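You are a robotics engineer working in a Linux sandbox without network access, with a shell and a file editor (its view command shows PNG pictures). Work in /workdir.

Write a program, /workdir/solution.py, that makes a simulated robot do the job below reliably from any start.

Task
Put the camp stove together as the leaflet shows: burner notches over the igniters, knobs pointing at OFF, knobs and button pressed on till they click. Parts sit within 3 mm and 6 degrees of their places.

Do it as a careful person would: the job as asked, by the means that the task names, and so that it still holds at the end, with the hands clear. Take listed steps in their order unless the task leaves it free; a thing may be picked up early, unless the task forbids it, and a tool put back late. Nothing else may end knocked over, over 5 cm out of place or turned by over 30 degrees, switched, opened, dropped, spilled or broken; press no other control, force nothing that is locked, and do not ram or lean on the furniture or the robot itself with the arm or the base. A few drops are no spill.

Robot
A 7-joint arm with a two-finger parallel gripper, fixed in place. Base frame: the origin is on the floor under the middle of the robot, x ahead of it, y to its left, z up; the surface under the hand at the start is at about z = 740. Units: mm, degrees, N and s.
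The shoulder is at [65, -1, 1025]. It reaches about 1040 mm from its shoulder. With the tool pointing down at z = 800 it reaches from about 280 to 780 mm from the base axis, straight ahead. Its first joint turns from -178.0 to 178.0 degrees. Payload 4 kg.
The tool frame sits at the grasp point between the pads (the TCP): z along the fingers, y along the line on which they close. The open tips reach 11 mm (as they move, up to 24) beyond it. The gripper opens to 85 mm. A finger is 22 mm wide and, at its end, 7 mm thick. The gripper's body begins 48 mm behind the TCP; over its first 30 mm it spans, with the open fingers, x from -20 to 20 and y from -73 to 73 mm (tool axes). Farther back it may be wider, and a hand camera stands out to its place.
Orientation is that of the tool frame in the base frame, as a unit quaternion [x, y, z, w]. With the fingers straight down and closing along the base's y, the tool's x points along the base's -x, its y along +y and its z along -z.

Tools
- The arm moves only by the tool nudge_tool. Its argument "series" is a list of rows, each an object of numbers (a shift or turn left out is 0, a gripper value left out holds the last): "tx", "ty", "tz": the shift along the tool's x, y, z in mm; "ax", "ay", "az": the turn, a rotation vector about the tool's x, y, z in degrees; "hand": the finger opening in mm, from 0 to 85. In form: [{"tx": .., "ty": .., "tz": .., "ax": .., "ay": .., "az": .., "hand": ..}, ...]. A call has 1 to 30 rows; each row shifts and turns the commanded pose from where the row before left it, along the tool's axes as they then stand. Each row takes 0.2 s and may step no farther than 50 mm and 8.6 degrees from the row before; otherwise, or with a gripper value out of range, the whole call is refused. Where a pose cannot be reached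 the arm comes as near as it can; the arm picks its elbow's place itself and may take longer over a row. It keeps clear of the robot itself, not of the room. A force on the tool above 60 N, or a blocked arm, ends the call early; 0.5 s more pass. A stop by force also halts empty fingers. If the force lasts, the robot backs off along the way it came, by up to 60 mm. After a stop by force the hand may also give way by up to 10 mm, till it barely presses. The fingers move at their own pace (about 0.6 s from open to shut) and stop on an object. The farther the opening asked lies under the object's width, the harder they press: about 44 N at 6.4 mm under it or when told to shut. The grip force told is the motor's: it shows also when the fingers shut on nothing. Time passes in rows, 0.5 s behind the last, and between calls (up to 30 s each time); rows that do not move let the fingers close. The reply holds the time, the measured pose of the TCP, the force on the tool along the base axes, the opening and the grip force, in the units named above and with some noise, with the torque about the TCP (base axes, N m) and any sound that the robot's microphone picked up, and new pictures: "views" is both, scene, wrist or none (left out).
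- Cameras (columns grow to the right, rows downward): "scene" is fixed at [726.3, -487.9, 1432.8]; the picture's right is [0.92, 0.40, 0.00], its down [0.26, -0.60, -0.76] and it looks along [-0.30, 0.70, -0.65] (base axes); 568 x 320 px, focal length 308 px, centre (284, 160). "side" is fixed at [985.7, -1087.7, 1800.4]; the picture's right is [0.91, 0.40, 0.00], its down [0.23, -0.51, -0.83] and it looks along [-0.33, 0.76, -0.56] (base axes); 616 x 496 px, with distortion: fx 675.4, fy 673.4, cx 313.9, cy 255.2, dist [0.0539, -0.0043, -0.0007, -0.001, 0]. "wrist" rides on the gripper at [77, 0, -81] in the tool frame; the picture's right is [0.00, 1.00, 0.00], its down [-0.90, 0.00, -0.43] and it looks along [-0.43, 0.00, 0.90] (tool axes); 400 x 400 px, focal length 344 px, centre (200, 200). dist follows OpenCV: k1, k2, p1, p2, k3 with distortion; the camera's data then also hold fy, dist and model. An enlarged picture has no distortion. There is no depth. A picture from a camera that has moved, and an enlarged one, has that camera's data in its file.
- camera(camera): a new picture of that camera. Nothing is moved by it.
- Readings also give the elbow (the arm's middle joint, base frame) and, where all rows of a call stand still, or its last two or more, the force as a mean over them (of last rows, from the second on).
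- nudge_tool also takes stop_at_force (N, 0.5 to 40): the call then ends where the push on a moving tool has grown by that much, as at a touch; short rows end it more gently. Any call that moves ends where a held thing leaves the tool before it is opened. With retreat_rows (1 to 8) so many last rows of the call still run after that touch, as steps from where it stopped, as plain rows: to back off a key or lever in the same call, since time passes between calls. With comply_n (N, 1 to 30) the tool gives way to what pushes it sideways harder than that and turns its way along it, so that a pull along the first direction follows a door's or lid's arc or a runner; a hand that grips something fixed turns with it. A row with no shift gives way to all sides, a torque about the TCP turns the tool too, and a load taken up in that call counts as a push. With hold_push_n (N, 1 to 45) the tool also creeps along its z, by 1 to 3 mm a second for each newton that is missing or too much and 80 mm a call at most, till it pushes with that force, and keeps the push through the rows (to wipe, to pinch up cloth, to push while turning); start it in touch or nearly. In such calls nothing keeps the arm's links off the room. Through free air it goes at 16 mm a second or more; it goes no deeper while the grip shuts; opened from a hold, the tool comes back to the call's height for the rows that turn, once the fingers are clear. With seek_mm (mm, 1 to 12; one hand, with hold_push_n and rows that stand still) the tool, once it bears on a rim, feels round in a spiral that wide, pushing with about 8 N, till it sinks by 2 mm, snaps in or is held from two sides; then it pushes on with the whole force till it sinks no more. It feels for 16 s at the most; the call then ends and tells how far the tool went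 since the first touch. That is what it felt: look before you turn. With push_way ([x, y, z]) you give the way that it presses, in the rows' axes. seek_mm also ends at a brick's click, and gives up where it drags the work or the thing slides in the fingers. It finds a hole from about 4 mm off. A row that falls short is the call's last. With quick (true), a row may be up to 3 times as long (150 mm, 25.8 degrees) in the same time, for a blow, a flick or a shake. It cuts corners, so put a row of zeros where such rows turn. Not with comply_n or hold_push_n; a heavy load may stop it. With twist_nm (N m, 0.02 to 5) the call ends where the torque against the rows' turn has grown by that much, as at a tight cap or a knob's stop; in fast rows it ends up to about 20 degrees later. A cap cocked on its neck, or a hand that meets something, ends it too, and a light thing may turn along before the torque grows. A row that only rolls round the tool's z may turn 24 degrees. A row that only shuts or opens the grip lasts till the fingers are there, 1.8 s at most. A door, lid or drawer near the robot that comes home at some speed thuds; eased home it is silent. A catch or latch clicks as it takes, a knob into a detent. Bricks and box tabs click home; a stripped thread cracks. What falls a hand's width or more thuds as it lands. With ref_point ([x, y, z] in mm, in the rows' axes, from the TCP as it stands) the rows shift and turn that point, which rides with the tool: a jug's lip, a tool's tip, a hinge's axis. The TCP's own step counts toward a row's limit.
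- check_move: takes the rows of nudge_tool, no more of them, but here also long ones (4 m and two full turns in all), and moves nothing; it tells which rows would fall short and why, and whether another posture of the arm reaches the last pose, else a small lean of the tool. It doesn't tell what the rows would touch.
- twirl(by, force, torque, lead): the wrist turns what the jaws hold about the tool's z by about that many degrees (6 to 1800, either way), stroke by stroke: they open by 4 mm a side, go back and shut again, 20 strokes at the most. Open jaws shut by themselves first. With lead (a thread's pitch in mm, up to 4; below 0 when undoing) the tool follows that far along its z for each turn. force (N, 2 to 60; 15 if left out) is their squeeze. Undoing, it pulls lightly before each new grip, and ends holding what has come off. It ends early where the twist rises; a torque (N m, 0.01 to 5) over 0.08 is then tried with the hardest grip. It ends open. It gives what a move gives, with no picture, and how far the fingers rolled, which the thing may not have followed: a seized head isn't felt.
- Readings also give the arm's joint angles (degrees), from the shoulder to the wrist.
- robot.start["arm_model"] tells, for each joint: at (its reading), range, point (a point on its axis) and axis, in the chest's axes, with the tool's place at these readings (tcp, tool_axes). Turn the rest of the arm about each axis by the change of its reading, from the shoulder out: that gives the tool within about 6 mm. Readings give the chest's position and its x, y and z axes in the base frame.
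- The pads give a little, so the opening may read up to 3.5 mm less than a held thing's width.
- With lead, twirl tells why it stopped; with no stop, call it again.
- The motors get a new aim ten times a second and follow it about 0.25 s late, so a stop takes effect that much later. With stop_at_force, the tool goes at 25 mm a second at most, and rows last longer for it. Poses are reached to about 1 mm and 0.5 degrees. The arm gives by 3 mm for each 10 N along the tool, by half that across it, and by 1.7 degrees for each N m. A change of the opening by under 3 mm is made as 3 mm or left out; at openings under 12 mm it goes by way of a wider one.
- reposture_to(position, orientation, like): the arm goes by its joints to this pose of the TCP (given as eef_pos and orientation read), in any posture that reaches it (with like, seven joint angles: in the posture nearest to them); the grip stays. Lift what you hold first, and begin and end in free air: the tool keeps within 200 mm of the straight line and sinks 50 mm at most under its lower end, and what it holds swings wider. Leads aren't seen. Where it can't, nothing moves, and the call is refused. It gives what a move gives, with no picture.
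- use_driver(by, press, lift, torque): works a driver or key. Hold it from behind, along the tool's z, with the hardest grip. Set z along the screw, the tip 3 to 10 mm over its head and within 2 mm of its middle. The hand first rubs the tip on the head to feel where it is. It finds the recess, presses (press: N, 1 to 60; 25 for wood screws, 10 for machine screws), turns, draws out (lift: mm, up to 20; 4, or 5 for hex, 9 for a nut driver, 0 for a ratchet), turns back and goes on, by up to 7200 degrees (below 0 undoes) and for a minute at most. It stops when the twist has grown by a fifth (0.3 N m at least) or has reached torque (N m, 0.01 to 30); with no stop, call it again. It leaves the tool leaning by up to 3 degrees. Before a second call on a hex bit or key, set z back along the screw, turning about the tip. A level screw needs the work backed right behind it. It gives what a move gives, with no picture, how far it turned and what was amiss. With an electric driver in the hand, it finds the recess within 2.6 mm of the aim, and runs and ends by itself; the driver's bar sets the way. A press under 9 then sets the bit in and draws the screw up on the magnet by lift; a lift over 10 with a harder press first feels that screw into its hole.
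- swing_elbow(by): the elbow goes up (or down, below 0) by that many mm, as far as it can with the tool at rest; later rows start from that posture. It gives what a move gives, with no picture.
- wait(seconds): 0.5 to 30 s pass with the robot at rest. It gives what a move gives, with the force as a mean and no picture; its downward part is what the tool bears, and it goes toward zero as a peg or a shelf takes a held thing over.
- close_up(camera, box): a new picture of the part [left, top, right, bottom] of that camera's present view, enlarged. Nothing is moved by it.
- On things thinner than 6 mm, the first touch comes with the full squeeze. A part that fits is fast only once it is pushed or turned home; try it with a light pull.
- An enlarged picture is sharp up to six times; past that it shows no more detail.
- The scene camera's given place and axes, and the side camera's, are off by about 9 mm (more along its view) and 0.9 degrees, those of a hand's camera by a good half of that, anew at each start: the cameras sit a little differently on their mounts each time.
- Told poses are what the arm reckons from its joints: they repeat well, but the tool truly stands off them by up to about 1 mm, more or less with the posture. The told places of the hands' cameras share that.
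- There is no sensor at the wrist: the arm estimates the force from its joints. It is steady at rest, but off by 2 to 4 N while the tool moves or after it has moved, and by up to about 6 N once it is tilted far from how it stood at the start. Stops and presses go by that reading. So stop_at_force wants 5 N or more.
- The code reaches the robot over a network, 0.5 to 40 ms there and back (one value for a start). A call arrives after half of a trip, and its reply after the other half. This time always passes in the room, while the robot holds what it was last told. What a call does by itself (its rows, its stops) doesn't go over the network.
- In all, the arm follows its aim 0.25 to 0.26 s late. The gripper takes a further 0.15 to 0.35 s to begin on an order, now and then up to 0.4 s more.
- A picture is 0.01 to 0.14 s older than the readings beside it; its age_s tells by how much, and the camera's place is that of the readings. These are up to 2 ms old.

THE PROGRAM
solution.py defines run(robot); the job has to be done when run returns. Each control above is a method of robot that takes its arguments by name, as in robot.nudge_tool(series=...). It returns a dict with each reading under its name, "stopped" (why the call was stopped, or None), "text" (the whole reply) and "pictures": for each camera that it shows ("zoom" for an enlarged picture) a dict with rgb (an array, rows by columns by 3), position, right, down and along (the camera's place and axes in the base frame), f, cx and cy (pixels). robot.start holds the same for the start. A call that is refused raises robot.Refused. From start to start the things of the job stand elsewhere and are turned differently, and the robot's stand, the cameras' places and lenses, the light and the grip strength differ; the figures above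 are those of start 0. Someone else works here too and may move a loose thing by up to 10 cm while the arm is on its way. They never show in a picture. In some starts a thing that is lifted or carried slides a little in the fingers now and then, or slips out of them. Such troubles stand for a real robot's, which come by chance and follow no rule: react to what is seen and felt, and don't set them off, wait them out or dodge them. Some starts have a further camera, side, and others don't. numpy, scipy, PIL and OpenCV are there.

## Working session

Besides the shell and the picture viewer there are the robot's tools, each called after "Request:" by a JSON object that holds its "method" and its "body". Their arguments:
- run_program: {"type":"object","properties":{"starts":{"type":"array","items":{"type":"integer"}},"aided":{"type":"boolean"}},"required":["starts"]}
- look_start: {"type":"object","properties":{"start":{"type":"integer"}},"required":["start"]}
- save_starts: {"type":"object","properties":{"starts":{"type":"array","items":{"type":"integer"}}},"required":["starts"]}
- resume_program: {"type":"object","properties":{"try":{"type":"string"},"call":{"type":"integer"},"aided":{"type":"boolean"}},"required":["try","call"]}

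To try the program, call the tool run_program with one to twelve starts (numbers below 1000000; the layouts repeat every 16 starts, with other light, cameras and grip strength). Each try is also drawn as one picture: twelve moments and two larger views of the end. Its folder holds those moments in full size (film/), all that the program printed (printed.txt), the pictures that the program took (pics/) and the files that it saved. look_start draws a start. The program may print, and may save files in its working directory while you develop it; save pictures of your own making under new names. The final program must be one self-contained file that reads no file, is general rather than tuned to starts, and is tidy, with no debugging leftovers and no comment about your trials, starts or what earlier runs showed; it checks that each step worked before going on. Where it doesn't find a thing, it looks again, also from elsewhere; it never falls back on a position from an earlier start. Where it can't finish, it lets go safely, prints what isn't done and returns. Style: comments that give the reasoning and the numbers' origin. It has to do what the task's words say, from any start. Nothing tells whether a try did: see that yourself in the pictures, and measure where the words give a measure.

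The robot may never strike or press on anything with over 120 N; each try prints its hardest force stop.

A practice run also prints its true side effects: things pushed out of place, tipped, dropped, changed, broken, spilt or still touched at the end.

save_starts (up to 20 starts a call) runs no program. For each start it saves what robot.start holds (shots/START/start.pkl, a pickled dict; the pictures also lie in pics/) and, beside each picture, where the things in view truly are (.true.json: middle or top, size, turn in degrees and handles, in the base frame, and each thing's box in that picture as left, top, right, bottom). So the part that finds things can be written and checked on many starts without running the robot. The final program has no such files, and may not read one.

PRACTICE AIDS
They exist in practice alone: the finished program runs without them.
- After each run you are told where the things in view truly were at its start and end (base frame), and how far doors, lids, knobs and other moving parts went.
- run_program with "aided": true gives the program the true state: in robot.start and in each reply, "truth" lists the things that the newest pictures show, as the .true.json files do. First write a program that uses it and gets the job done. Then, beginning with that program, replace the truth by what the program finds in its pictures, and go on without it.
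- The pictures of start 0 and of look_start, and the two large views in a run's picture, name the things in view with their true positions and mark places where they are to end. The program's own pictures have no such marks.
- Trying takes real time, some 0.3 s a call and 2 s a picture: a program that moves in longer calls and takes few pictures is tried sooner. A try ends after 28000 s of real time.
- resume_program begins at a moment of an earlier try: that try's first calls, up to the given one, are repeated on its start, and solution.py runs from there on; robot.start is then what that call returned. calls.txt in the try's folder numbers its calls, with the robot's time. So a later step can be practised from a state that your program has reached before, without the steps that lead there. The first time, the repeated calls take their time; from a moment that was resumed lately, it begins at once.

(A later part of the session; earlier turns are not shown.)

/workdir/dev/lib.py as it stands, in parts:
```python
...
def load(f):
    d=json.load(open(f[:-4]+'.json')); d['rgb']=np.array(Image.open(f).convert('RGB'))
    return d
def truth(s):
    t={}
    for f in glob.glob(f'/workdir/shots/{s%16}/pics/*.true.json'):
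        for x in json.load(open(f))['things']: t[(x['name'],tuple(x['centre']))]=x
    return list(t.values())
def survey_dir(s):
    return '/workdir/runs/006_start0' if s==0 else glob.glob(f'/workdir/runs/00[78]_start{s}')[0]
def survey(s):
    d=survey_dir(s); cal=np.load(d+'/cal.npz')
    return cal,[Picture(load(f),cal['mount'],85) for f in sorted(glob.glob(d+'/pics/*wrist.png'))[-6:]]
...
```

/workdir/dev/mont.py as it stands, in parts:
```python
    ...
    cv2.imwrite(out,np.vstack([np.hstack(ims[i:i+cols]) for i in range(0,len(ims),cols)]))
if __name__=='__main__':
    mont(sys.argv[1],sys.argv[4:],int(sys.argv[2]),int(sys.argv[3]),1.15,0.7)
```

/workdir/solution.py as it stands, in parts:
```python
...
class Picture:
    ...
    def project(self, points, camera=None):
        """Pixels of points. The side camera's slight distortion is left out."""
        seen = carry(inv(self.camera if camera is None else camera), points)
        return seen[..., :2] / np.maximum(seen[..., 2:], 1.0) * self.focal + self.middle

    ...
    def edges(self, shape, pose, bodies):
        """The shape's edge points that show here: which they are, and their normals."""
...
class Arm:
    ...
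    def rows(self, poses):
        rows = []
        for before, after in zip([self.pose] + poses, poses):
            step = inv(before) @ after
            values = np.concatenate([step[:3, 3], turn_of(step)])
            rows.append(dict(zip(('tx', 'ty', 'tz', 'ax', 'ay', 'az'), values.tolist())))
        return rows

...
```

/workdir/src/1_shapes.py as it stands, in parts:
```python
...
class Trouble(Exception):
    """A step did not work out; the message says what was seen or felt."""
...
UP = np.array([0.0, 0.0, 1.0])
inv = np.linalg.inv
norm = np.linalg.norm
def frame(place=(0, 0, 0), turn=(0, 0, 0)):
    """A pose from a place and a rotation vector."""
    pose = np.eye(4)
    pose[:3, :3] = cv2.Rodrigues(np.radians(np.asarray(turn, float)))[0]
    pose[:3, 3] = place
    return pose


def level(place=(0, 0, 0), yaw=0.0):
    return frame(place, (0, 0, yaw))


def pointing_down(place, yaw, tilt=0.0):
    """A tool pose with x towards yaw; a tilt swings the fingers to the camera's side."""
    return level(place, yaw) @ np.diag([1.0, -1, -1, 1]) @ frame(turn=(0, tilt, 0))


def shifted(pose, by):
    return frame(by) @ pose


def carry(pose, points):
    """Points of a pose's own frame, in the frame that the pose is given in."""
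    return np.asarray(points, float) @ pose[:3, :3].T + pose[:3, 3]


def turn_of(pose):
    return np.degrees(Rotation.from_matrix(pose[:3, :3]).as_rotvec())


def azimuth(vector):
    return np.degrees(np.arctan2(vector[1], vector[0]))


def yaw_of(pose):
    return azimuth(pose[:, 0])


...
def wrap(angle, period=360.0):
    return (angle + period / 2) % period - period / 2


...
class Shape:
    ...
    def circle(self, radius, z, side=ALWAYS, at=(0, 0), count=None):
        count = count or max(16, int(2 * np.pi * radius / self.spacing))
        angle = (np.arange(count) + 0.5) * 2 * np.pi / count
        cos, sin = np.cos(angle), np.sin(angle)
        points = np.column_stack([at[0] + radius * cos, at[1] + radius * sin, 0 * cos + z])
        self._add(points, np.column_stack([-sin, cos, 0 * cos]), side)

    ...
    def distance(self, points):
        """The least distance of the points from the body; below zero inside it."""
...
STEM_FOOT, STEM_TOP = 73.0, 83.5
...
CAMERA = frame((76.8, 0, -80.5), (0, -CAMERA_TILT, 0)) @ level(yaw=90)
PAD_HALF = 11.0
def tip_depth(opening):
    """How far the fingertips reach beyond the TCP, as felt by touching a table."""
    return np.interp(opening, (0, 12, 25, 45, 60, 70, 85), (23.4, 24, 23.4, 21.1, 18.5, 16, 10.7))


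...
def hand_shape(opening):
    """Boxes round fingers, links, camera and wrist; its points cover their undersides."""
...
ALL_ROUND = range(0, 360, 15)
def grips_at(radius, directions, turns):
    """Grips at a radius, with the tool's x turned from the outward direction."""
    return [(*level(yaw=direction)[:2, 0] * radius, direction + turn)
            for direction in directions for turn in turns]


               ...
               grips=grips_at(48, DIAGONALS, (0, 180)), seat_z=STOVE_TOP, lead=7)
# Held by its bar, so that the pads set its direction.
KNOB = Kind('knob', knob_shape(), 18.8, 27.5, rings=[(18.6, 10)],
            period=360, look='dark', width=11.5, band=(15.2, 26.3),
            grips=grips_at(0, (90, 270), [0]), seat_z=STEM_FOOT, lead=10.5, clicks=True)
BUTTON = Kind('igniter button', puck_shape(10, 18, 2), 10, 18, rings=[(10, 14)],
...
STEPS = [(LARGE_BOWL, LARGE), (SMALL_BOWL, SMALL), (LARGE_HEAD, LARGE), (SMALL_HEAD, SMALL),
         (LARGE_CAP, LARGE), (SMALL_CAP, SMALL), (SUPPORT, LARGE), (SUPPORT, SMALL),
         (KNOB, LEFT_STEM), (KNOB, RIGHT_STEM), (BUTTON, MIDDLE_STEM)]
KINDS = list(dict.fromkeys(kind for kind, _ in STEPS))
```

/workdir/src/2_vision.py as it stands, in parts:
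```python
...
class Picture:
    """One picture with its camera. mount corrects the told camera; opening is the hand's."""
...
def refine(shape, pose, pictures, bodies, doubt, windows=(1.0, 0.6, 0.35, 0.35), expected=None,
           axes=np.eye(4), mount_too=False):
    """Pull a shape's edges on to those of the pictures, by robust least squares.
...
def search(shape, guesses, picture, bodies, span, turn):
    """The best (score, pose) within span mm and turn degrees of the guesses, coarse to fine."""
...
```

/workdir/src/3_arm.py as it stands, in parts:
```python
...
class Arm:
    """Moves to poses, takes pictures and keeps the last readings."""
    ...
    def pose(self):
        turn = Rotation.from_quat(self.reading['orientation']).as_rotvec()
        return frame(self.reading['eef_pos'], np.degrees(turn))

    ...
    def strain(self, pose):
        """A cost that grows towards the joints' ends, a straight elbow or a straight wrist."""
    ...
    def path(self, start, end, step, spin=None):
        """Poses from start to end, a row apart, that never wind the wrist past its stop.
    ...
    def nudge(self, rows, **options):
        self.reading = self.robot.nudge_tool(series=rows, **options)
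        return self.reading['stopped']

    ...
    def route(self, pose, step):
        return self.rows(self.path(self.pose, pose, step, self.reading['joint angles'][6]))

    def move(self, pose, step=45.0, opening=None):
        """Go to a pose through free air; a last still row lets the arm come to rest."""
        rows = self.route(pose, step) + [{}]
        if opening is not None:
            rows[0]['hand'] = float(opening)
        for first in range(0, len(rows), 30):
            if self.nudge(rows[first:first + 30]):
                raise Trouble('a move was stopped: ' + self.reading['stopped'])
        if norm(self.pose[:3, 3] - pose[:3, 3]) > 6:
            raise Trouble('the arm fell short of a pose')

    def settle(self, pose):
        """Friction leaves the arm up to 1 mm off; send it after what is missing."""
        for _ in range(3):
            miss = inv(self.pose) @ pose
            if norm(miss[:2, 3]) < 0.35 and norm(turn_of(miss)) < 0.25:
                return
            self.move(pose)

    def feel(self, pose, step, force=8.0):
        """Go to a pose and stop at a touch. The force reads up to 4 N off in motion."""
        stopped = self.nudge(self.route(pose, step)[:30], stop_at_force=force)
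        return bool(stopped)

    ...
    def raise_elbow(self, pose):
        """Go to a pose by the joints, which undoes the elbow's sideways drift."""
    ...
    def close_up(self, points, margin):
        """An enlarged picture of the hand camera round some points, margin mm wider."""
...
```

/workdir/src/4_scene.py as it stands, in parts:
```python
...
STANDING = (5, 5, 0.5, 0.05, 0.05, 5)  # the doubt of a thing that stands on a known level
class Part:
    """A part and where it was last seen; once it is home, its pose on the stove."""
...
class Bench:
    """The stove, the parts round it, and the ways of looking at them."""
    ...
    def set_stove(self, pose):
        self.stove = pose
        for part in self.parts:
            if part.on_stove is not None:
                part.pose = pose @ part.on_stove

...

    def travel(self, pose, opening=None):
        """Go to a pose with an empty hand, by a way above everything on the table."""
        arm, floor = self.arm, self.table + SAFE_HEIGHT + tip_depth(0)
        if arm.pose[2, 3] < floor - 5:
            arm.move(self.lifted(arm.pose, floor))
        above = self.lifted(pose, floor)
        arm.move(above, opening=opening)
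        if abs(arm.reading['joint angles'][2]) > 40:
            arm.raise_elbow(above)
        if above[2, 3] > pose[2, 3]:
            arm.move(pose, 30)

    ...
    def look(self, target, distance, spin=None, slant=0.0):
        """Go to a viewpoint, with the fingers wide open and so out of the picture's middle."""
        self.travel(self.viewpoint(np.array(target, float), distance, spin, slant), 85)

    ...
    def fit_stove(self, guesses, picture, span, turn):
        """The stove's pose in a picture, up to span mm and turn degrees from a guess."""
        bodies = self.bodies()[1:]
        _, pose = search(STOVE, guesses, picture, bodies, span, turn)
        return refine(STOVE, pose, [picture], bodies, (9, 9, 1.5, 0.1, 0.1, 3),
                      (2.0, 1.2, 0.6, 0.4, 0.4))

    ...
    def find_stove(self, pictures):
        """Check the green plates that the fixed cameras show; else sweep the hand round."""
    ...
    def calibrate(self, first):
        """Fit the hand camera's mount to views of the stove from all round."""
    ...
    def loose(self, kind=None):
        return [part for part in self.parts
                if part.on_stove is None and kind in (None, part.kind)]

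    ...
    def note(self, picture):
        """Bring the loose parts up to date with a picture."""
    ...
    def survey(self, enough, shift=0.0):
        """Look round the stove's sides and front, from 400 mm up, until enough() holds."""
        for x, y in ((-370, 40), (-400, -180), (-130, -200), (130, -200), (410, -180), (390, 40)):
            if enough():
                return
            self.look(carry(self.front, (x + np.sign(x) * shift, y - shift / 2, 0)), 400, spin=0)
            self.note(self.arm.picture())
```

```bash
cd /workdir; cat > /tmp/c.py <<'EOF'
import sys; sys.path.insert(0,'/workdir/dev')
from lib import *
import pickle
np.set_printoptions(precision=2,suppress=True,linewidth=200)
for s in range(16):
    st=pickle.load(open(f'/workdir/shots/{s}/start.pkl','rb'))
    class R: start=st
    a=Arm(R); p=Picture(st['pictures']['wrist'])
    d=inv(a.pose@CAMERA)@p.told
    print(s,d[:3,3],turn_of(d),p.focal,p.size,a.shoulder,round(a.hand,1),list(st['pictures']))
print(st.keys())
EOF
python3 /tmp/c.py
```

```text
0 [ 0.04 -0.16  0.2 ] [0.04 0.06 0.05] 344.3 [400 400] [  59.9    0.  1024.6] 309.5 ['scene', 'wrist', 'side']
1 [0.2  0.09 0.04] [ 0.06 -0.05 -0.03] 344.3 [400 400] [  60.     0.1 1024.7] 309.5 ['scene', 'wrist', 'side']
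2 [-0.18 -0.41 -0.53] [-0.08 -0.05 -0.16] 344.3 [400 400] [  60.     0.  1024.9] 309.5 ['scene', 'wrist', 'side']
3 [ 0.21 -0.01  0.16] [0.1  0.02 0.02] 344.3 [400 400] [  60.2   -0.1 1024.9] 309.5 ['scene', 'wrist', 'side']
4 [ 0.06  0.04 -0.09] [ 0.01 -0.08 -0.05] 344.3 [400 400] [  60.     0.  1024.8] 309.5 ['scene', 'wrist', 'side']
5 [-0.11 -0.06 -0.2 ] [-0.01 -0.   -0.02] 344.3 [400 400] [  60.1   -0.1 1024.8] 309.5 ['scene', 'wrist', 'side']
6 [ 0.14 -0.18 -0.09] [-0.04 -0.01 -0.03] 344.3 [400 400] [  60.     0.1 1024.9] 309.5 ['scene', 'wrist', 'side']
7 [-0.05 -0.13  0.05] [-0.02 -0.1   0.04] 344.3 [400 400] [  59.9    0.  1024.8] 309.5 ['scene', 'wrist', 'side']
8 [0.05 0.05 0.13] [-0.02 -0.01  0.01] 344.3 [400 400] [  59.9   -0.1 1024.8] 309.5 ['scene', 'wrist', 'side']
9 [-0.15  0.09 -0.18] [-0.02  0.08 -0.08] 344.3 [400 400] [  60.    -0.1 1024.7] 309.5 ['scene', 'wrist', 'side']
10 [-0.15  0.08 -0.02] [ 0.05 -0.06  0.02] 344.3 [400 400] [  59.9   -0.1 1024.7] 309.5 ['scene', 'wrist', 'side']
11 [-0.32 -0.27 -0.13] [ 0.06  0.02 -0.01] 344.3 [400 400] [  60.     0.  1024.9] 309.5 ['scene', 'wrist', 'side']
12 [-0.1  -0.22  0.23] [-0.03  0.06 -0.04] 344.3 [400 400] [  60.     0.1 1024.9] 309.5 ['scene', 'wrist', 'side']
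13 [ 0.1  -0.04  0.09] [ 0.01 -0.05  0.14] 344.3 [400 400] [  59.9   -0.2 1024.7] 309.5 ['scene', 'wrist', 'side']
14 [ 0.   -0.18 -0.31] [-0.1   0.01 -0.02] 344.3 [400 400] [  60.     0.1 1024.7] 309.5 ['scene', 'wrist', 'side']
15 [ 0.   -0.23 -0.22] [-0.    0.04 -0.04] 344.3 [400 400] [  60.2    0.1 1025. ] 309.5 ['scene', 'wrist', 'side']
dict_keys(['stopped', 'text', 'clock', 'eef_pos', 'orientation', 'ft_force', 'moment', 'gripper_width', 'gripper_force', 'joint angles', 'elbow', 'chest position', 'chest axes', 'pictures', 'arm_model'])
```

```bash
cd /workdir; cat > src/5_plan.py <<'EOF'


# ------------------------------------------------------------------ choosing a grasp

TILTS = (0, 8, 16, 23, 30, 36, -8, -16, -23, -30)
APPROACH = 40.0  # how high over its final pose the hand stops for a last look


def grip_pose(kind, grip, tilt):
    """The tool's pose in a part's frame, with the pads' lowest corner on the band's floor.

    The tool tilts about the line on which it closes, so the pads stay upright. The more
    it tilts, the nearer that corner comes to the grip, where the pads would else be short.
    """
    x, y, yaw = grip
    pose, side = pointing_down((0, 0, 0), yaw, tilt), -PAD_HALF if tilt > 0 else PAD_HALF
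    corner = carry(pose, (side, 0, tip_depth(kind.width)))
    beside = side * (1 - abs(tilt) / 60) * level(yaw=yaw)[:3, 0]
    return shifted(pose, (x, y, kind.band[0]) + beside - corner)


def wide_opening(kind):
    """7 mm to spare on either side; the inner finger then still clears a bowl's cone."""
    return kind.width + 14


def choose_grasp(bench, part, goals):
    """(cost, grip, goal): the easiest way to take a part and set it down at one of the goals.

    Parts at the table's far end are only reached with a tilted hand, and the last joint
    cannot turn all round, so taking and setting down have to be planned together.
    """
    kind, arm, known = part.kind, bench.arm, {}
    lift = UP * (bench.carrying_height(part) - part.pose[2, 3])

    def cost(pose, rise):
        key = (np.round(pose, 2) + 0.0).tobytes()
        if key not in known:
            known[key] = bench.cost(pose)
            if np.isfinite(known[key]):
                known[key] = (known[key] + arm.strain(shifted(pose, rise))) / 2
        return known[key]

    options = []
    for grip, tilt in itertools.product(kind.grips, TILTS):
        grip = grip_pose(kind, grip, tilt)
        take = part.pose @ grip
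        if np.isfinite(cost(take, lift)):
            options += [(cost(take, lift) + cost(goal @ grip, UP * APPROACH) + (tilt / 16) ** 2
                         + abs(wrap(yaw_of(goal) - yaw_of(part.pose))) / 300, grip, goal)
                        for goal in goals]
    best = (np.inf, None, None)
    for total, grip, goal in sorted(options, key=lambda option: option[0])[:400]:
        if total >= best[0]:
            break
        take, put = part.pose @ grip, goal @ grip
        total += bench.crowding(take, wide_opening(kind), part)
        total += bench.crowding(put, kind.width + 8, part)
        if total < best[0]:
            way = arm.path(shifted(take, lift), shifted(put, UP * APPROACH), 45)
            total += min(8.0, max(bench.cost(pose) for pose in way[::2])) / 4
            best = min(best, (total, grip, goal), key=lambda option: option[0])
    return best
EOF
cat > src/6_job.py <<'EOF'


# ----------------------------------------------------------------------------- the job

class Job:
    """Fetches the parts one by one and puts them on the stove."""

    def __init__(self, robot):
        self.robot = robot
        self.arm = Arm(robot)
        self.bench = Bench(self.arm)
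        self.part = None  # what the hand holds
        self.held = None  # its pose in the tool's frame

    def prepare(self):
        arm, bench = self.arm, self.bench
        outward = azimuth(arm.pose[:3, 3] - arm.shoulder)
        arm.raise_elbow(pointing_down(arm.pose[:3, 3], outward + 90))
        pictures = [Picture(data) for data in self.robot.start['pictures'].values()]
        bench.calibrate(bench.find_stove(pictures))
        bench.survey(lambda: False)

    # ---- taking a part

    def locate(self, kind, seat):
        """The loose part of a kind that lies nearest to its seat, freshly seen from above."""
        arm, bench = self.arm, self.bench
        for attempt in range(5):
            if not bench.loose(kind):
                bench.survey(lambda: bench.loose(kind), shift=70.0 * (attempt % 3))
                continue
            home = carry(bench.stove, (*seat, 0))
            place = min((part.pose[:3, 3] for part in bench.loose(kind)),
                        key=lambda place: norm(place - home))
            bench.look(place, 330)
            bench.note(arm.picture())
            near = [part for part in bench.loose(kind) if norm(part.pose[:3, 3] - place) < 15]
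            if near and self.inspect(near[0], 2.0, kind.period / 2):
                return near[0]
            bench.parts = [part for part in bench.parts if part not in near]
        raise Trouble('it was not found')

    def inspect(self, part, span, turn):
        """Measure a loose part in an enlarged picture; False if it is not there."""
        shape, bodies = part.kind.shape, self.bench.bodies(part)
        picture = self.arm.close_up(carry(part.pose, shape.points), span + 5)
        _, pose = search(shape, [part.pose], picture, bodies, span, turn)
        fit = refine(shape, pose, [picture], bodies, STANDING)
        if fit.quality < 0.45:
            return False
        part.pose = level((*fit.pose[:2, 3], part.pose[2, 3]),
                          yaw_of(fit.pose if part.kind.period else part.pose))
        return True

    def take(self, part, grip):
        arm, kind = self.arm, part.kind
        self.bench.travel(shifted(part.pose @ grip, UP * APPROACH), wide_opening(kind))
        if not self.inspect(part, 4.0, min(6.0, kind.period)):
            raise Trouble('it was no longer where it had been seen')
        target = part.pose @ grip
        above = shifted(target, UP * (kind.height - kind.band[0] + 5))
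        arm.move(above, 15)
        arm.settle(above)
        if arm.feel(target, 4):
            raise Trouble('the fingers met something on their way down')
        arm.settle(target)
        arm.grip(0)
        self.part, self.held = part, inv(arm.pose) @ part.pose
        self.check_hold()

    def check_hold(self):
        """The pads give, so the opening reads up to 3.5 mm under the width."""
        width = self.part.kind.width
        if not max(0.5, width - 4.5) < self.arm.opening < width + 2.5:
            raise Trouble('the fingers stand at %.1f mm, not at its width' % self.arm.opening)

    # ---- carrying it

    def measure_held(self):
        """Find out how the part sits in the fingers. It can slide and swing between the pads."""
        arm, kind = self.arm, self.part.kind
        self.check_hold()
        picture = arm.close_up(carry(arm.pose @ self.held, kind.shape.points), 8)
        pose, pads = picture.tool @ self.held, inv(self.held) @ frame((0, 0, tip_depth(kind.width) - 5))
        if kind.period == 360:
            _, pose = search(kind.shape, [pose], picture, [], 2.0, 8.0)
        fit = refine(kind.shape, pose, [picture], [], (3, 0.8, 1.5, 2, 3, 3), (2, 1.2, 0.6, 0.35, 0.35),
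                     expected=picture.tool @ self.held, axes=pads)
        if fit.quality < 0.4:
            raise Trouble('it could not be made out in the fingers')
        self.held = inv(picture.tool) @ fit.pose
        self.part.pose = fit.pose

    def aim(self, goal):
        """The tool pose that puts the held part on its goal; a round one keeps its yaw."""
        return self.bench.stove @ goal @ inv(self.held)

    def bring(self, goal):
        """Carry the part over everything to beside its seat, and measure both from there."""
        arm, bench, kind = self.arm, self.bench, self.part.kind
        height = bench.carrying_height(self.part)
        arm.move(shifted(arm.pose, UP * (height - (arm.pose @ self.held)[2, 3])), 20)
        self.check_hold()
        over = shifted(self.aim(goal), UP * (height - (bench.stove @ goal)[2, 3]))
        back = -level(yaw=yaw_of(over))[:3, 0]
        view = min((shifted(over, back * far) for far in (40, 20, 0)),
                   key=lambda pose: int(min(bench.cost(pose), 99) / 3))
        arm.move(view, 35)
        self.measure_held()
        fit = bench.fit_stove([bench.stove], arm.picture(), 4, 0)
        if fit.quality < 0.35:
            raise Trouble('the stove was no longer where it had been seen')
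        bench.set_stove(fit.pose)

    # ---- putting it on

    def gap(self, goal):
        """How high the held part stands over its goal."""
        return (self.arm.pose @ self.held)[2, 3] - (self.bench.stove @ goal)[2, 3]

    def seat(self, goal):
        arm, kind = self.arm, self.part.kind
        rise = UP * (kind.lead + 6)
        arm.move(shifted(self.aim(goal), UP * self.gap(goal)), 20)
        arm.move(shifted(self.aim(goal), rise), 12)
        self.measure_held()
        arm.move(shifted(self.aim(goal), rise), 12)
        arm.settle(shifted(self.aim(goal), rise))
        arm.feel(shifted(self.aim(goal), -3 * UP), 2)
        if kind.clicks:
            self.press(goal)
        if self.gap(goal) > 3:
            raise Trouble('it stopped %.1f mm above its seat' % self.gap(goal))

    def press(self, goal):
        arm = self.arm
        down = (-UP @ arm.pose[:3, :3]).tolist()
        for force in (14, 24, 35):
            if 'click' in arm.reading['text']:
                return
            arm.nudge([{}] * 8, hold_push_n=force, push_way=down)
        if 'click' not in arm.reading['text']:
            raise Trouble('it did not click')

    def release(self):
        arm, kind = self.arm, self.part.kind
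        self.part.pose = arm.pose @ self.held
        self.part = None
        arm.grip(kind.width + 8)
        arm.move(shifted(arm.pose, UP * APPROACH), 12)

    def verify(self, part, goal):
        arm, bench, kind = self.arm, self.bench, part.kind
        part.on_stove = goal
        bench.set_stove(bench.stove)
        bench.look(part.pose[:3, 3], 240 + kind.radius)
        picture = arm.picture()
        stove = bench.fit_stove([bench.stove], picture, 4, 0)
        bench.set_stove(stove.pose)
        picture = arm.close_up(carry(part.pose, kind.shape.points), 8)
        _, pose = search(kind.shape, [part.pose], picture, bench.bodies(part), 4, min(8, kind.period))
        fit = refine(kind.shape, pose, [picture], bench.bodies(part), (5, 5, 2, 2, 2, 5))
        return inv(part.pose) @ fit.pose, fit.quality, stove.quality

    def install(self, kind, seat):
        bench = self.bench
        part = self.locate(kind, seat)
        goals = [level((*seat, kind.seat_z), yaw) for yaw in range(0, 360, kind.period or 15)]
        cost, grip, goal = choose_grasp(bench, part, [bench.stove @ goal for goal in goals])
        if grip is None:
            raise Trouble('the hand cannot get at it')
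        goal = inv(bench.stove) @ goal
        self.take(part, grip)
        self.bring(goal)
        self.seat(goal)
        self.release()
        self.verify(part, goal)


def run(robot):
    job = Job(robot)
    job.prepare()
    for kind, seat in STEPS:
        job.install(kind, seat)
EOF
python3 - <<'EOF'
s=open('/workdir/src/4_scene.py').read()
s=s.replace('''    def travel(self, pose''','''    def crowding(self, pose, opening, part):
        """A cost for the hand's nearness to things other than the part that it takes."""
        points = carry(pose, hand_shape(round(opening)).points)
        room = min(shape.distance(carry(inv(at), points)) for shape, at in self.bodies(part))
        return np.inf if room < 1.5 else (max(0.0, 12 - room) / 5) ** 2

    def carrying_height(self, part):
        """The level on which a part's underside clears everything else by 20 mm."""
        tops = [other.pose[2, 3] + other.kind.height for other in self.parts if other is not part]
        return max(tops + [self.table + STEM_TOP]) + 20

    def travel(self, pose''')
open('/workdir/src/4_scene.py','w').write(s)
EOF
cat > dev/plan.py <<'EOF'
import sys; sys.path.insert(0,'/workdir/dev')
from lib import *
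import pickle
def bench_of(s):
    st=pickle.load(open(f'/workdir/shots/{s}/start.pkl','rb'))
    class R: start=st
    a=Arm(R); b=Bench(a); cal=np.load(survey_dir(s)+'/cal.npz'); b.set_stove(cal['stove']); b.front=cal['front']
    for t in truth(s):
        for k in KINDS:
            if t['name'].replace('stove ','')==k.name: b.parts.append(Part(k,level((*t['centre'][:2],740),t['yaw']),1))
    return b
if __name__=='__main__':
  for s in range(16):
    b=bench_of(s); out=[]; t0=time.time()
    for kind,seat in STEPS:
        home=carry(b.stove,(*seat,0))
        part=min(b.loose(kind),key=lambda p:norm(p.pose[:3,3]-home))
        goals=[b.stove@level((*seat,kind.seat_z),y) for y in range(0,360,kind.period or 15)]
        c,g,goal=choose_grasp(b,part,goals)
        out.append('   --   ' if g is None else '%4.1f/%3d'%(c,np.degrees(np.arcsin(g[2,0]))))
        part.on_stove=level((*seat,kind.seat_z)); b.set_stove(b.stove)
    print('%2d'%s,' '.join(out),round(time.time()-t0,1),flush=True)
EOF
python3 dev/plan.py
```

```text
 0  3.0/  0  3.0/  0  2.7/  0  3.4/ -7  1.4/ -8  1.6/ -8  0.4/  8  0.3/  8  1.9/ -8  0.5/  0  3.0/ 16 10.3
 1  3.0/  0  3.0/  0  2.8/  0  4.6/ -7  1.4/ -8  1.7/ -8  0.7/  8  0.1/  0  0.6/  0  1.0/ -8  0.9/  0 10.4
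 2  3.0/  0  3.0/  0  2.8/  0  3.1/ -8  1.4/ -8  1.6/ -8  1.0/ 16  0.4/ -8  0.4/  0  0.3/  0  1.1/ -8 10.3
 3  3.0/  0  3.0/  0  2.5/  0  3.2/  0  1.4/  8  1.7/  0  1.1/-16  0.5/  8  5.7/ 16  0.4/  0  2.6/-16 10.1
 4  3.0/  0  3.5/  8  3.2/ -8  4.0/-16  1.4/  8  2.4/ 15  1.1/ 16  2.4/ 23  9.5/ -8  0.6/  8  2.0/ 16 9.3
 5  3.0/  0  3.0/  0  2.7/  0  4.3/  7  2.4/ -8  2.4/ -8  0.4/  0  0.1/  0  0.4/  0  0.4/  0  0.8/  0 11.5
 6  3.0/  0  3.0/  0  3.1/ -8  4.6/  0  1.4/  8  1.6/  0  0.4/  8  2.3/ 23  4.4/ -8  2.3/  8  1.2/  8 10.8
 7  3.0/  0  3.0/  0  3.1/ -8  3.4/ -7  1.7/ -8  1.9/ -8  1.0/ 16  1.1/ 16  0.8/  0  0.5/  0  3.0/ 23 9.9
 8  3.0/  0  3.0/  0  2.9/  0  2.9/  0  1.4/  8  1.6/  7  2.2/ 23  2.0/ 16  1.8/ 16    --     2.1/ 16 9.7
 9  3.0/  0  3.0/  0  2.8/ -8  3.7/ -8  1.4/  8  5.0/ 29  1.2/ 16  3.7/ 29  0.3/  0  0.6/  0  0.8/  0 9.7
10  3.0/  0  3.0/  0  3.1/ -8  3.1/  0  1.4/ -8  1.7/  0  0.4/  8  1.0/ 16  0.3/  0  0.5/  0  3.2/ 23 10.0
11  3.3/  0  3.0/  0  8.0/ -8  3.7/ -8  2.2/ 16  1.9/  8  4.8/ 29  0.4/  8  0.6/  8  0.6/  0  1.1/ -8 9.5
12  3.0/  0  3.0/  0  2.4/  0  2.9/  0  1.6/ -8  1.6/  0  2.1/ 16  0.3/  8  0.4/  0  0.8/  0  1.0/ -7 10.3
13  3.0/  0  3.0/  0  3.2/ -8  4.2/  0  1.8/  8  1.7/  8  2.2/ 23  1.0/ 16  0.7/  8  0.4/  0  3.4/ 22 10.9
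14  3.0/  0  3.0/  0  2.5/  0  3.1/  8  1.4/ -8  1.7/ -8  0.6/  8  0.4/  8  0.5/  0  0.5/  0  1.1/ -8 12.8
15  3.0/  0  3.2/  0  4.3/ -8  3.9/-16  2.2/ 16  2.2/ 16  1.8/ 16  3.2/ 23  0.6/  0  0.7/  8  1.9/ 16 11.7
```

```bash
cd /workdir; python3 - <<'EOF'
s=open('/workdir/src/1_shapes.py').read()
s=s.replace('''# Held by its bar, so that the pads set its direction.
''','''# Held by its disc, which leaves the hand's yaw free; the bar passes between the fingers.
''').replace('''width=11.5, band=(15.2, 26.3),
            grips=grips_at(0, (90, 270), [0])''','''width=37.4, band=(2.5, 12.4),
            grips=grips_at(0, ALL_ROUND, [0])''')
open('/workdir/src/1_shapes.py','w').write(s)
EOF
cat > dev/dbg.py <<'EOF'


# ======================= development only =======================
import time as _time
np.set_printoptions(precision=2, suppress=True, linewidth=200)
_log = open('log.txt', 'w')
_state = dict(n=0, calls=0, job=None, where='')
def _p(*a):
    print(*a, file=_log, flush=True)
def _d(pose):
    return f'{pose[:3,3]} {turn_of(pose)}'
_refine = refine
def refine(shape, pose, pictures, bodies, *a, **k):
    fit = _refine(shape, pose, pictures, bodies, *a, **k)
    import sys
    caller = sys._getframe(1).f_code.co_name
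    if caller not in ('sightings', 'note', 'calibrate'):
        _state['n'] += 1
        pic = pictures[0]
        im = cv2.resize(pic.rgb, None, fx=1.5, fy=1.5, interpolation=cv2.INTER_CUBIC)
        which, n = pic.edges(shape, fit.pose, bodies)
        for u in (pic.project(carry(fit.pose, shape.points[which])) + 0.5) * 1.5 - 0.5:
            cv2.circle(im, (int(round(u[0] * 16)), int(round(u[1] * 16))), 14, (255, 0, 0), -1, cv2.LINE_AA, 4)
        cv2.imwrite(f"fit_{_state['n']:03d}_{caller}.jpg", im[..., ::-1])
        _p(f"      fit {_state['n']} {caller} q={fit.quality:.2f} n={len(which)} spread={fit.spread}")
    return fit
_nudge = Arm.nudge
def _nudge2(self, rows, **o):
    r = _nudge(self, rows, **o)
    t = self.reading
    extra = [k for k in t if k not in ('stopped', 'text', 'clock', 'eef_pos', 'orientation', 'ft_force', 'moment', 'gripper_width', 'gripper_force', 'joint angles', 'elbow', 'chest position', 'chest axes', 'pictures', 'truth')]
    if r or o or extra or 'reach' in t['text'] or any('hand' in x for x in rows[:1]) and len(rows) <= 3:
        _p(f"      nudge t={t['clock']} {o} pos={t['eef_pos']} F={t['ft_force']} w={t['gripper_width']} gf={t['gripper_force']} stopped={r} {[(k, t[k]) for k in extra]}", t['text'][:300] if 'reach' in t['text'] else '')
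    return r
Arm.nudge = _nudge2
def _wrap(cls, name, after=None):
    f = getattr(cls, name)
    def g(self, *a, **k):
        _state['job'] = self if cls is Job else _state['job']
        job = _state['job']
        before = None if job.held is None else job.held.copy(), job.bench.stove
        try:
            r = f(self, *a, **k)
        except Trouble as e:
            _p(f'  !! {name}: {e}')
            raise
        _p(f"  {name} t={job.arm.reading['clock']}", after(job, a, r, before) if after else '')
        return r
    setattr(cls, name, g)
def _heldchange(job, a, r, before):
    return f"change {_d(job.held @ frame((0,0,0)) ) if before[0] is None else str(job.held[:3,3]-before[0][:3,3])+str(turn_of(job.held @ inv(before[0])))} F={job.arm.reading['ft_force']} w={job.arm.opening}"
def _rel(job, goal):
    return _d(inv(job.bench.stove @ goal) @ job.arm.pose @ job.held)
_wrap(Job, 'prepare', lambda j, a, r, b: f'stove {_d(j.bench.stove)} mount {_d(j.arm.mount)} parts {len(j.bench.parts)}')
_wrap(Job, 'locate', lambda j, a, r, b: f'===== {r.kind.name} {_d(r.pose)}')
_wrap(Job, 'inspect', lambda j, a, r, b: f'{r} {_d(a[0].pose)}')
_wrap(Job, 'take', lambda j, a, r, b: f"tilt {np.degrees(np.arcsin(a[1][2,0])):.0f} miss {_d(inv(a[0].pose @ a[1]) @ j.arm.pose)} q={j.arm.reading['joint angles']}")
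_wrap(Job, 'measure_held', _heldchange)
_wrap(Job, 'bring', lambda j, a, r, b: f"stove change {_d(inv(b[1]) @ j.bench.stove)} q={j.arm.reading['joint angles']}")
_wrap(Job, 'seat', lambda j, a, r, b: 'part in goal ' + _rel(j, a[0]))
_wrap(Job, 'release')
_wrap(Job, 'verify', lambda j, a, r, b: f'{r}' if not isinstance(r, tuple) else f'{_d(r[0])} {r[1:]} stove change {_d(inv(b[1]) @ j.bench.stove)}')
_run = run
def run(robot):
    try:
        _run(robot)
    finally:
        _p('cpu', _time.process_time())
EOF
cat > dev/mk.sh <<'EOF'
#!/bin/sh
cd /workdir; cat src/[1-9]*.py dev/dbg.py $1 > solution.py
EOF
chmod +x dev/mk.sh; dev/mk.sh; python3 dev/plan.py
```

```text
 0  3.0/  0  3.0/  0  2.7/  0  3.4/ -7  1.4/ -8  1.6/ -8  0.4/  8  0.3/  8  1.7/  0  1.6/  0  3.0/ 16 12.6
 1  3.0/  0  3.0/  0  2.8/  0  4.6/ -7  1.4/ -8  1.7/ -8  0.7/  8  0.1/  0  1.6/  0  1.8/  0  0.9/  0 12.7
 2  3.0/  0  3.0/  0  2.8/  0  3.1/ -8  1.4/ -8  1.6/ -8  1.0/ 16  0.4/ -8  1.4/  0  1.3/  0  1.1/ -8 12.3
 3  3.0/  0  3.0/  0  2.5/  0  3.2/  0  1.4/  8  1.7/  0  1.1/-16  0.5/  8  1.3/  0  1.4/  0  2.6/-16 12.1
 4  3.0/  0  3.5/  8  3.2/ -8  4.0/-16  1.4/  8  2.4/ 15  1.1/ 16  2.4/ 23  2.2/ -7  1.7/  8  2.0/ 16 10.7
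 5  3.0/  0  3.0/  0  2.7/  0  4.3/  7  2.4/ -8  2.4/ -8  0.4/  0  0.1/  0  1.4/  0  1.4/  0  0.8/  0 13.9
 6  3.0/  0  3.0/  0  3.1/ -8  4.6/  0  1.4/  8  1.6/  0  0.4/  8  2.3/ 23  1.9/  0  2.3/ -8  1.2/  8 13.1
 7  3.0/  0  3.0/  0  3.1/ -8  3.4/ -7  1.7/ -8  1.9/ -8  1.0/ 16  1.1/ 16  1.8/  0  1.5/  0  3.0/ 23 11.7
 8  3.0/  0  3.0/  0  2.9/  0  2.9/  0  1.4/  8  1.6/  7  2.2/ 23  2.0/ 16  2.9/ 16  6.6/ 16  2.1/ 16 10.4
 9  3.0/  0  3.0/  0  2.8/ -8  3.7/ -8  1.4/  8  5.0/ 29  1.2/ 16  3.7/ 29  1.3/  0  1.6/  0  0.8/  0 10.5
10  3.0/  0  3.0/  0  3.1/ -8  3.1/  0  1.4/ -8  1.7/  0  0.4/  8  1.0/ 16  1.4/  0  1.5/  0  3.2/ 23 10.8
11  3.3/  0  3.0/  0  8.0/ -8  3.7/ -8  2.2/ 16  1.9/  8  4.8/ 29  0.4/  8  1.8/  7  1.6/  0  1.1/ -8 10.1
12  3.0/  0  3.0/  0  2.4/  0  2.9/  0  1.6/ -8  1.6/  0  2.1/ 16  0.3/  8  1.4/  0  1.8/  0  1.0/ -7 11.2
13  3.0/  0  3.0/  0  3.2/ -8  4.2/  0  1.8/  8  1.7/  8  2.2/ 23  1.0/ 16  1.7/  8  1.4/  0  3.4/ 22 9.3
14  3.0/  0  3.0/  0  2.5/  0  3.1/  8  1.4/ -8  1.7/ -8  0.6/  8  0.4/  8  1.5/  0  1.5/  0  1.1/ -8 10.6
15  3.0/  0  3.2/  0  4.3/ -8  3.9/-16  2.2/ 16  2.2/ 16  1.8/ 16  3.2/ 23  1.6/  0  1.7/  8  1.9/ 16 9.6
```

Request:
{"method": "run_program", "body": {"starts": [0]}}

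```text
start 0: the program crashed; ended at 55 s after 25 calls; force stops 0; side effects: none; picture: runs/009_start0/film.png
truly, at the start (base frame, mm): camp stove middle [468.0, 401.0, 782.0], turned -43.0 degrees; large drip bowl middle [-22.0, 587.0, 753.0], turned -127.0 degrees; large burner head middle [122.0, 431.0, 750.0], turned 39.0 degrees; large flame cap middle [181.0, 358.0, 746.0], turned -8.0 degrees; pan support middle [276.0, 686.0, 761.0], turned 38.0 degrees; small drip bowl middle [629.0, -50.0, 753.0], turned -90.0 degrees; small burner head middle [343.0, 195.0, 750.0], turned -105.0 degrees; small flame cap middle [461.0, 94.0, 746.0], turned -56.0 degrees; pan support middle [746.0, 202.0, 761.0], turned -33.0 degrees; stove knob middle [193.0, 547.0, 754.0], turned -177.0 degrees; stove knob middle [596.0, 88.0, 754.0], turned -132.0 degrees; igniter button middle [831.0, 45.0, 749.0], turned 158.0 degrees
truly, at the end (base frame, mm): camp stove middle [468.0, 401.0, 782.0], turned -43.0 degrees; large drip bowl middle [-22.0, 587.0, 753.0], turned -127.0 degrees; large burner head middle [122.0, 431.0, 750.0], turned 39.0 degrees; large flame cap middle [181.0, 358.0, 746.0], turned -8.0 degrees; pan support middle [276.0, 686.0, 761.0], turned 38.0 degrees; small drip bowl middle [629.0, -50.0, 753.0], turned -90.0 degrees; small burner head middle [343.0, 195.0, 750.0], turned -105.0 degrees; small flame cap middle [461.0, 94.0, 746.0], turned -56.0 degrees; pan support middle [746.0, 202.0, 761.0], turned -33.0 degrees; stove knob middle [193.0, 547.0, 754.0], turned -177.0 degrees; stove knob middle [596.0, 88.0, 754.0], turned -132.0 degrees; igniter button middle [831.0, 45.0, 749.0], turned 158.0 degrees
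Traceback (most recent call last):
  File "solution.py", line 1366, in run
    _run(robot)
    ~~~~^^^^^^^
  File "solution.py", line 1300, in run
    job.install(kind, seat)
    ~~~~~~~~~~~^^^^^^^^^^^^
  File "solution.py", line 1283, in install
    part = self.locate(kind, seat)
  File "solution.py", line 1343, in g
    r = f(self, *a, **k)
  File "solution.py", line 1151, in locate
    bench.look(place, 330)
    ~~~~~~~~~~^^^^^^^^^^^^
  File "solution.py", line 955, in look
    self.travel(self.viewpoint(np.array(target, float), distance, spin, slant), 85)
    ~~~~~~~~~~~^^^^^^^^^^^^^^^^^^^^^^^^^^^^^^^^^^^^^^^^^^^^^^^^^^^^^^^^^^^^^^^^^^^^
  File "solution.py", line 915, in travel
    arm.move(above, opening=opening)
    ~~~~~~~~^^^^^^^^^^^^^^^^^^^^^^^^
  File "solution.py", line 788, in move
    raise Trouble('the arm fell short of a pose')
<run_path>.Trouble: the arm fell short of a pose
```

```bash
cd /workdir; wc -l src/*; ls runs/009_start0; cat runs/009_start0/log.txt | cut -c1-600; tail -3 runs/009_start0/calls.txt
```

```text
  392 src/1_shapes.py
  294 src/2_vision.py
  145 src/3_arm.py
  222 src/4_scene.py
   63 src/5_plan.py
  184 src/6_job.py
 1300 total
calls.txt
film
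film.png
fit_001_fit_stove.jpg
fit_002_fit_stove.jpg
fit_003_fit_stove.jpg
fit_004_fit_stove.jpg
log.txt
pics
printed.txt
solution.py
      nudge t=6.1 {} pos=[466.2, 359.1, 1135.9] F=[0.4, -3.0, -0.1] w=85.3 gf=0.1 stopped=None [("joints allow a turn about the tool's z of", [220.0, -180.0])] 
      fit 1 fit_stove q=0.92 n=1184 spread=[0.11 0.13 0.27 0.09 0.08 0.04]
      nudge t=11.2 {} pos=[492.9, 280.0, 989.3] F=[-0.5, -0.4, -0.2] w=85.3 gf=0.1 stopped=None [("joints allow a turn about the tool's z of", [100.0, -330.0])] 
      fit 2 fit_stove q=0.90 n=990 spread=[0.11 0.13 0.16 0.07 0.06 0.04]
      nudge t=18.4 {} pos=[477.6, 403.0, 990.3] F=[-0.1, -0.5, 0.9] w=85.3 gf=0.0 stopped=None [("joints allow a turn about the tool's z of", [180.0, -210.0])] 
      fit 3 fit_stove q=0.92 n=833 spread=[0.08 0.11 0.14 0.07 0.07 0.03]
      nudge t=22.6 {} pos=[353.1, 417.2, 990.3] F=[-0.1, -0.4, 1.0] w=85.3 gf=0.1 stopped=None [("joints allow a turn about the tool's z of", [330.0, -100.0])] 
      fit 4 fit_stove q=0.95 n=943 spread=[0.11 0.12 0.16 0.07 0.06 0.04]
      nudge t=30.1 {} pos=[213.0, 647.8, 1035.0] F=[-0.1, -1.7, 1.3] w=85.3 gf=0.1 stopped=None [("joints allow a turn about the tool's z of", [210.0, -200.0])] 
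      nudge t=33.7 {} pos=[48.7, 507.6, 1034.3] F=[0.0, -1.6, 1.1] w=85.3 gf=0.1 stopped=None [("joints allow a turn about the tool's z of", [0.0, -230.0])] 
      nudge t=36.9 {} pos=[215.9, 311.6, 1034.7] F=[-0.2, -1.0, 0.4] w=85.3 gf=0.1 stopped=None [("joints allow a turn about the tool's z of", [180.0, -240.0])] 
      nudge t=40.1 {} pos=[388.4, 146.1, 1034.5] F=[-0.5, -1.3, 0.0] w=85.3 gf=0.0 stopped=None [("joints allow a turn about the tool's z of", [170.0, -260.0])] 
      nudge t=43.4 {} pos=[603.1, -16.3, 1034.7] F=[-0.2, -2.0, 0.6] w=85.3 gf=0.1 stopped=None [("joints allow a turn about the tool's z of", [230.0, -170.0])] 
      nudge t=49.4 {} pos=[739.7, 147.9, 1034.7] F=[-0.1, -1.8, 0.2] w=85.3 gf=0.0 stopped=None [("joints allow a turn about the tool's z of", [200.0, -200.0])] 
  prepare t=49.4 stove [461.67 394.85 739.98] [ -0.01   0.05 -43.62] mount [-3.4   1.26 -1.28] [ 0.25 -0.16  0.33] parts 11
      nudge t=55.4 {} pos=[-15.4, 556.0, 958.7] F=[1.7, -1.1, 0.6] w=85.3 gf=0.1 stopped=None [("joints allow a turn about the tool's z of", [100.0, -230.0])] 
  !! locate: the arm fell short of a pose
cpu 9.920322582
23 49.4 s nudge_tool
24 49.4 s camera
25 55.4 s nudge_tool
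```

View /workdir/runs/009_start0/film.png

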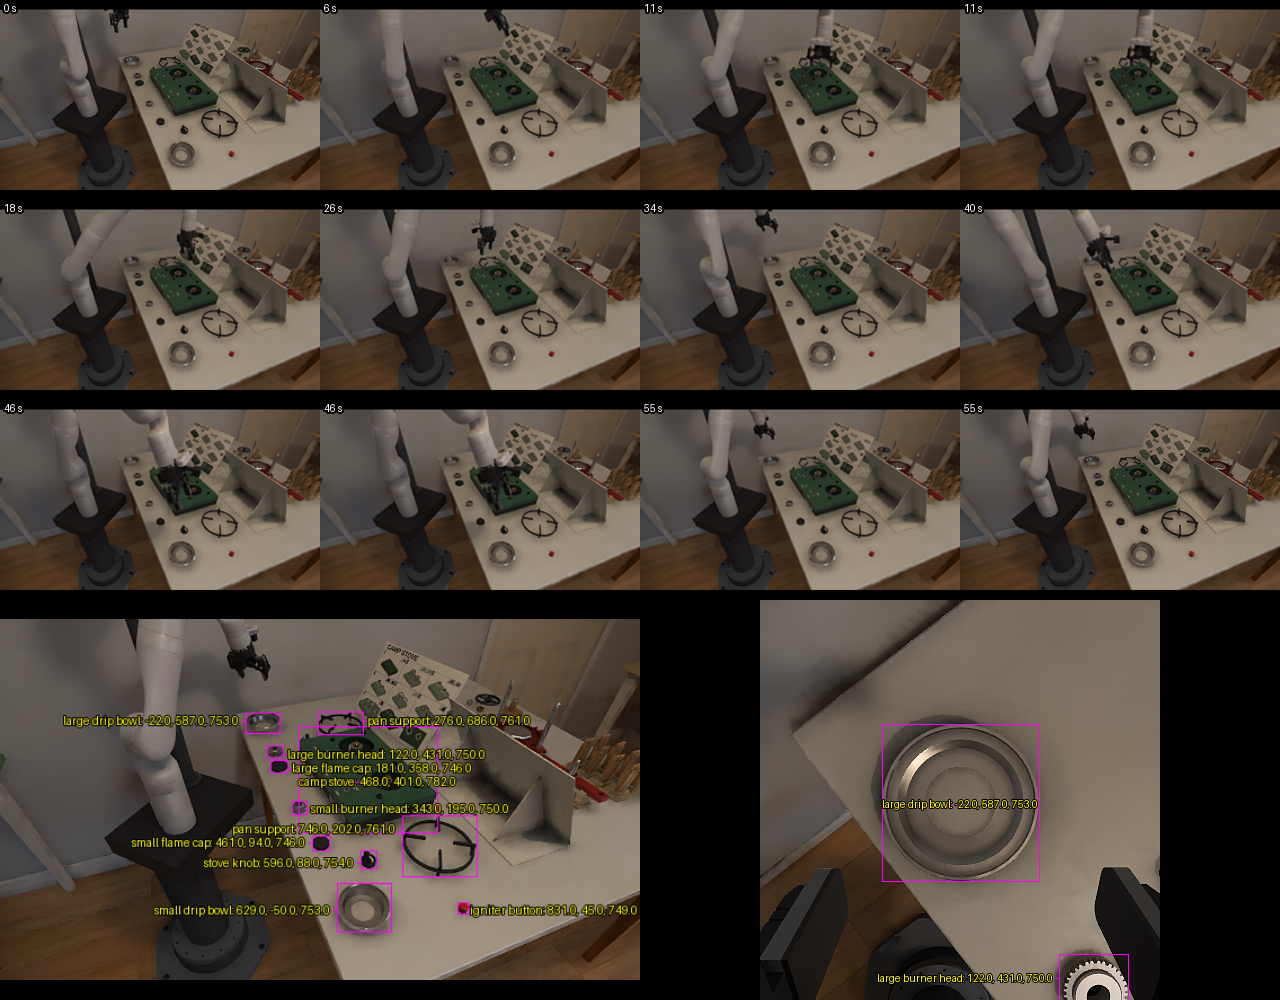

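```bash
cd /workdir; python3 - <<'EOF'
s=open('/workdir/src/3_arm.py').read()
a=s.index('    def move('); b=s.index('    def settle')
s=s[:a]+'''    def move(self, pose, step=45.0, opening=None):
        """Go to a pose through free air; a last still row lets the arm come to rest.

        Rows follow the tool's axes, which are up to half a degree off what was commanded,
        so a long way can end some mm off and is then finished in a second go.
        """
        for _ in range(2):
            rows = self.route(pose, step) + [{}]
            if opening is not None:
                rows[0]['hand'] = float(opening)
            for first in range(0, len(rows), 30):
                if self.nudge(rows[first:first + 30]):
                    raise Trouble('a move was stopped: ' + self.reading['stopped'])
            if norm(self.pose[:3, 3] - pose[:3, 3]) < 4:
                return
        raise Trouble('the arm fell short of a pose')

'''+s[b:]
open('/workdir/src/3_arm.py','w').write(s)
s=open('/workdir/dev/dbg.py').read()
s=s.replace("'pictures', 'truth')]","'pictures', 'truth') and not k.startswith('joints allow')]")
s=s.replace("def _wrap(","""_move = Arm.move
def _move2(self, pose, *a, **k):
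    import sys
    far = norm(pose[:3,3]-self.pose[:3,3])
    try:
        _move(self, pose, *a, **k)
    finally:
        m = inv(pose) @ self.pose
        if _state.get('moves') or norm(m[:3,3]) > 2.5: _p(f'        move {sys._getframe(1).f_code.co_name} {far:.0f} miss {_d(m)}')
Arm.move = _move2
_state['moves'] = True
def _wrap(""")
open('/workdir/dev/dbg.py','w').write(s)
EOF
dev/mk.sh
```

```text
(no output)
```

Request:
{"method": "run_program", "body": {"starts": [0]}}

```text
start 0: the program crashed; ended at 348 s after 253 calls; force stops 0; side effects: none; picture: runs/010_start0/film.png
truly, at the start (base frame, mm): camp stove middle [468.0, 401.0, 782.0], turned -43.0 degrees; large drip bowl middle [-22.0, 587.0, 753.0], turned -127.0 degrees; large burner head middle [122.0, 431.0, 750.0], turned 39.0 degrees; large flame cap middle [181.0, 358.0, 746.0], turned -8.0 degrees; pan support middle [276.0, 686.0, 761.0], turned 38.0 degrees; small drip bowl middle [629.0, -50.0, 753.0], turned -90.0 degrees; small burner head middle [343.0, 195.0, 750.0], turned -105.0 degrees; small flame cap middle [461.0, 94.0, 746.0], turned -56.0 degrees; pan support middle [746.0, 202.0, 761.0], turned -33.0 degrees; stove knob middle [193.0, 547.0, 754.0], turned -177.0 degrees; stove knob middle [596.0, 88.0, 754.0], turned -132.0 degrees; igniter button middle [831.0, 45.0, 749.0], turned 158.0 degrees
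truly, at the end (base frame, mm): camp stove middle [468.0, 401.0, 782.0], turned -43.0 degrees; large drip bowl middle [412.0, 492.0, 807.0], turned -123.0 degrees; large burner head middle [412.0, 492.0, 820.0], turned -43.0 degrees; large flame cap middle [412.0, 492.0, 830.0], turned -6.0 degrees; pan support middle [411.0, 491.0, 831.0], turned 47.0 degrees; small drip bowl middle [561.0, 351.0, 807.0], turned -88.0 degrees; small burner head middle [561.0, 350.0, 820.0], turned -44.0 degrees; small flame cap middle [561.0, 350.0, 830.0], turned -54.0 degrees; pan support middle [711.0, 149.0, 761.0], turned -33.0 degrees; stove knob middle [193.0, 547.0, 754.0], turned -177.0 degrees; stove knob middle [596.0, 88.0, 754.0], turned -132.0 degrees; igniter button middle [831.0, 45.0, 749.0], turned 158.0 degrees; press leaflet middle [849.0, 439.0, 873.0], turned 135.0 degrees
Traceback (most recent call last):
  File "solution.py", line 1383, in run
    _run(robot)
    ~~~~^^^^^^^
  File "solution.py", line 1306, in run
    job.install(kind, seat)
    ~~~~~~~~~~~^^^^^^^^^^^^
  File "solution.py", line 1295, in install
    self.take(part, grip)
    ~~~~~~~~~^^^^^^^^^^^^
  File "solution.py", line 1360, in g
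    r = f(self, *a, **k)
  File "solution.py", line 1181, in take
    raise Trouble('it was no longer where it had been seen')
<run_path>.Trouble: it was no longer where it had been seen
```

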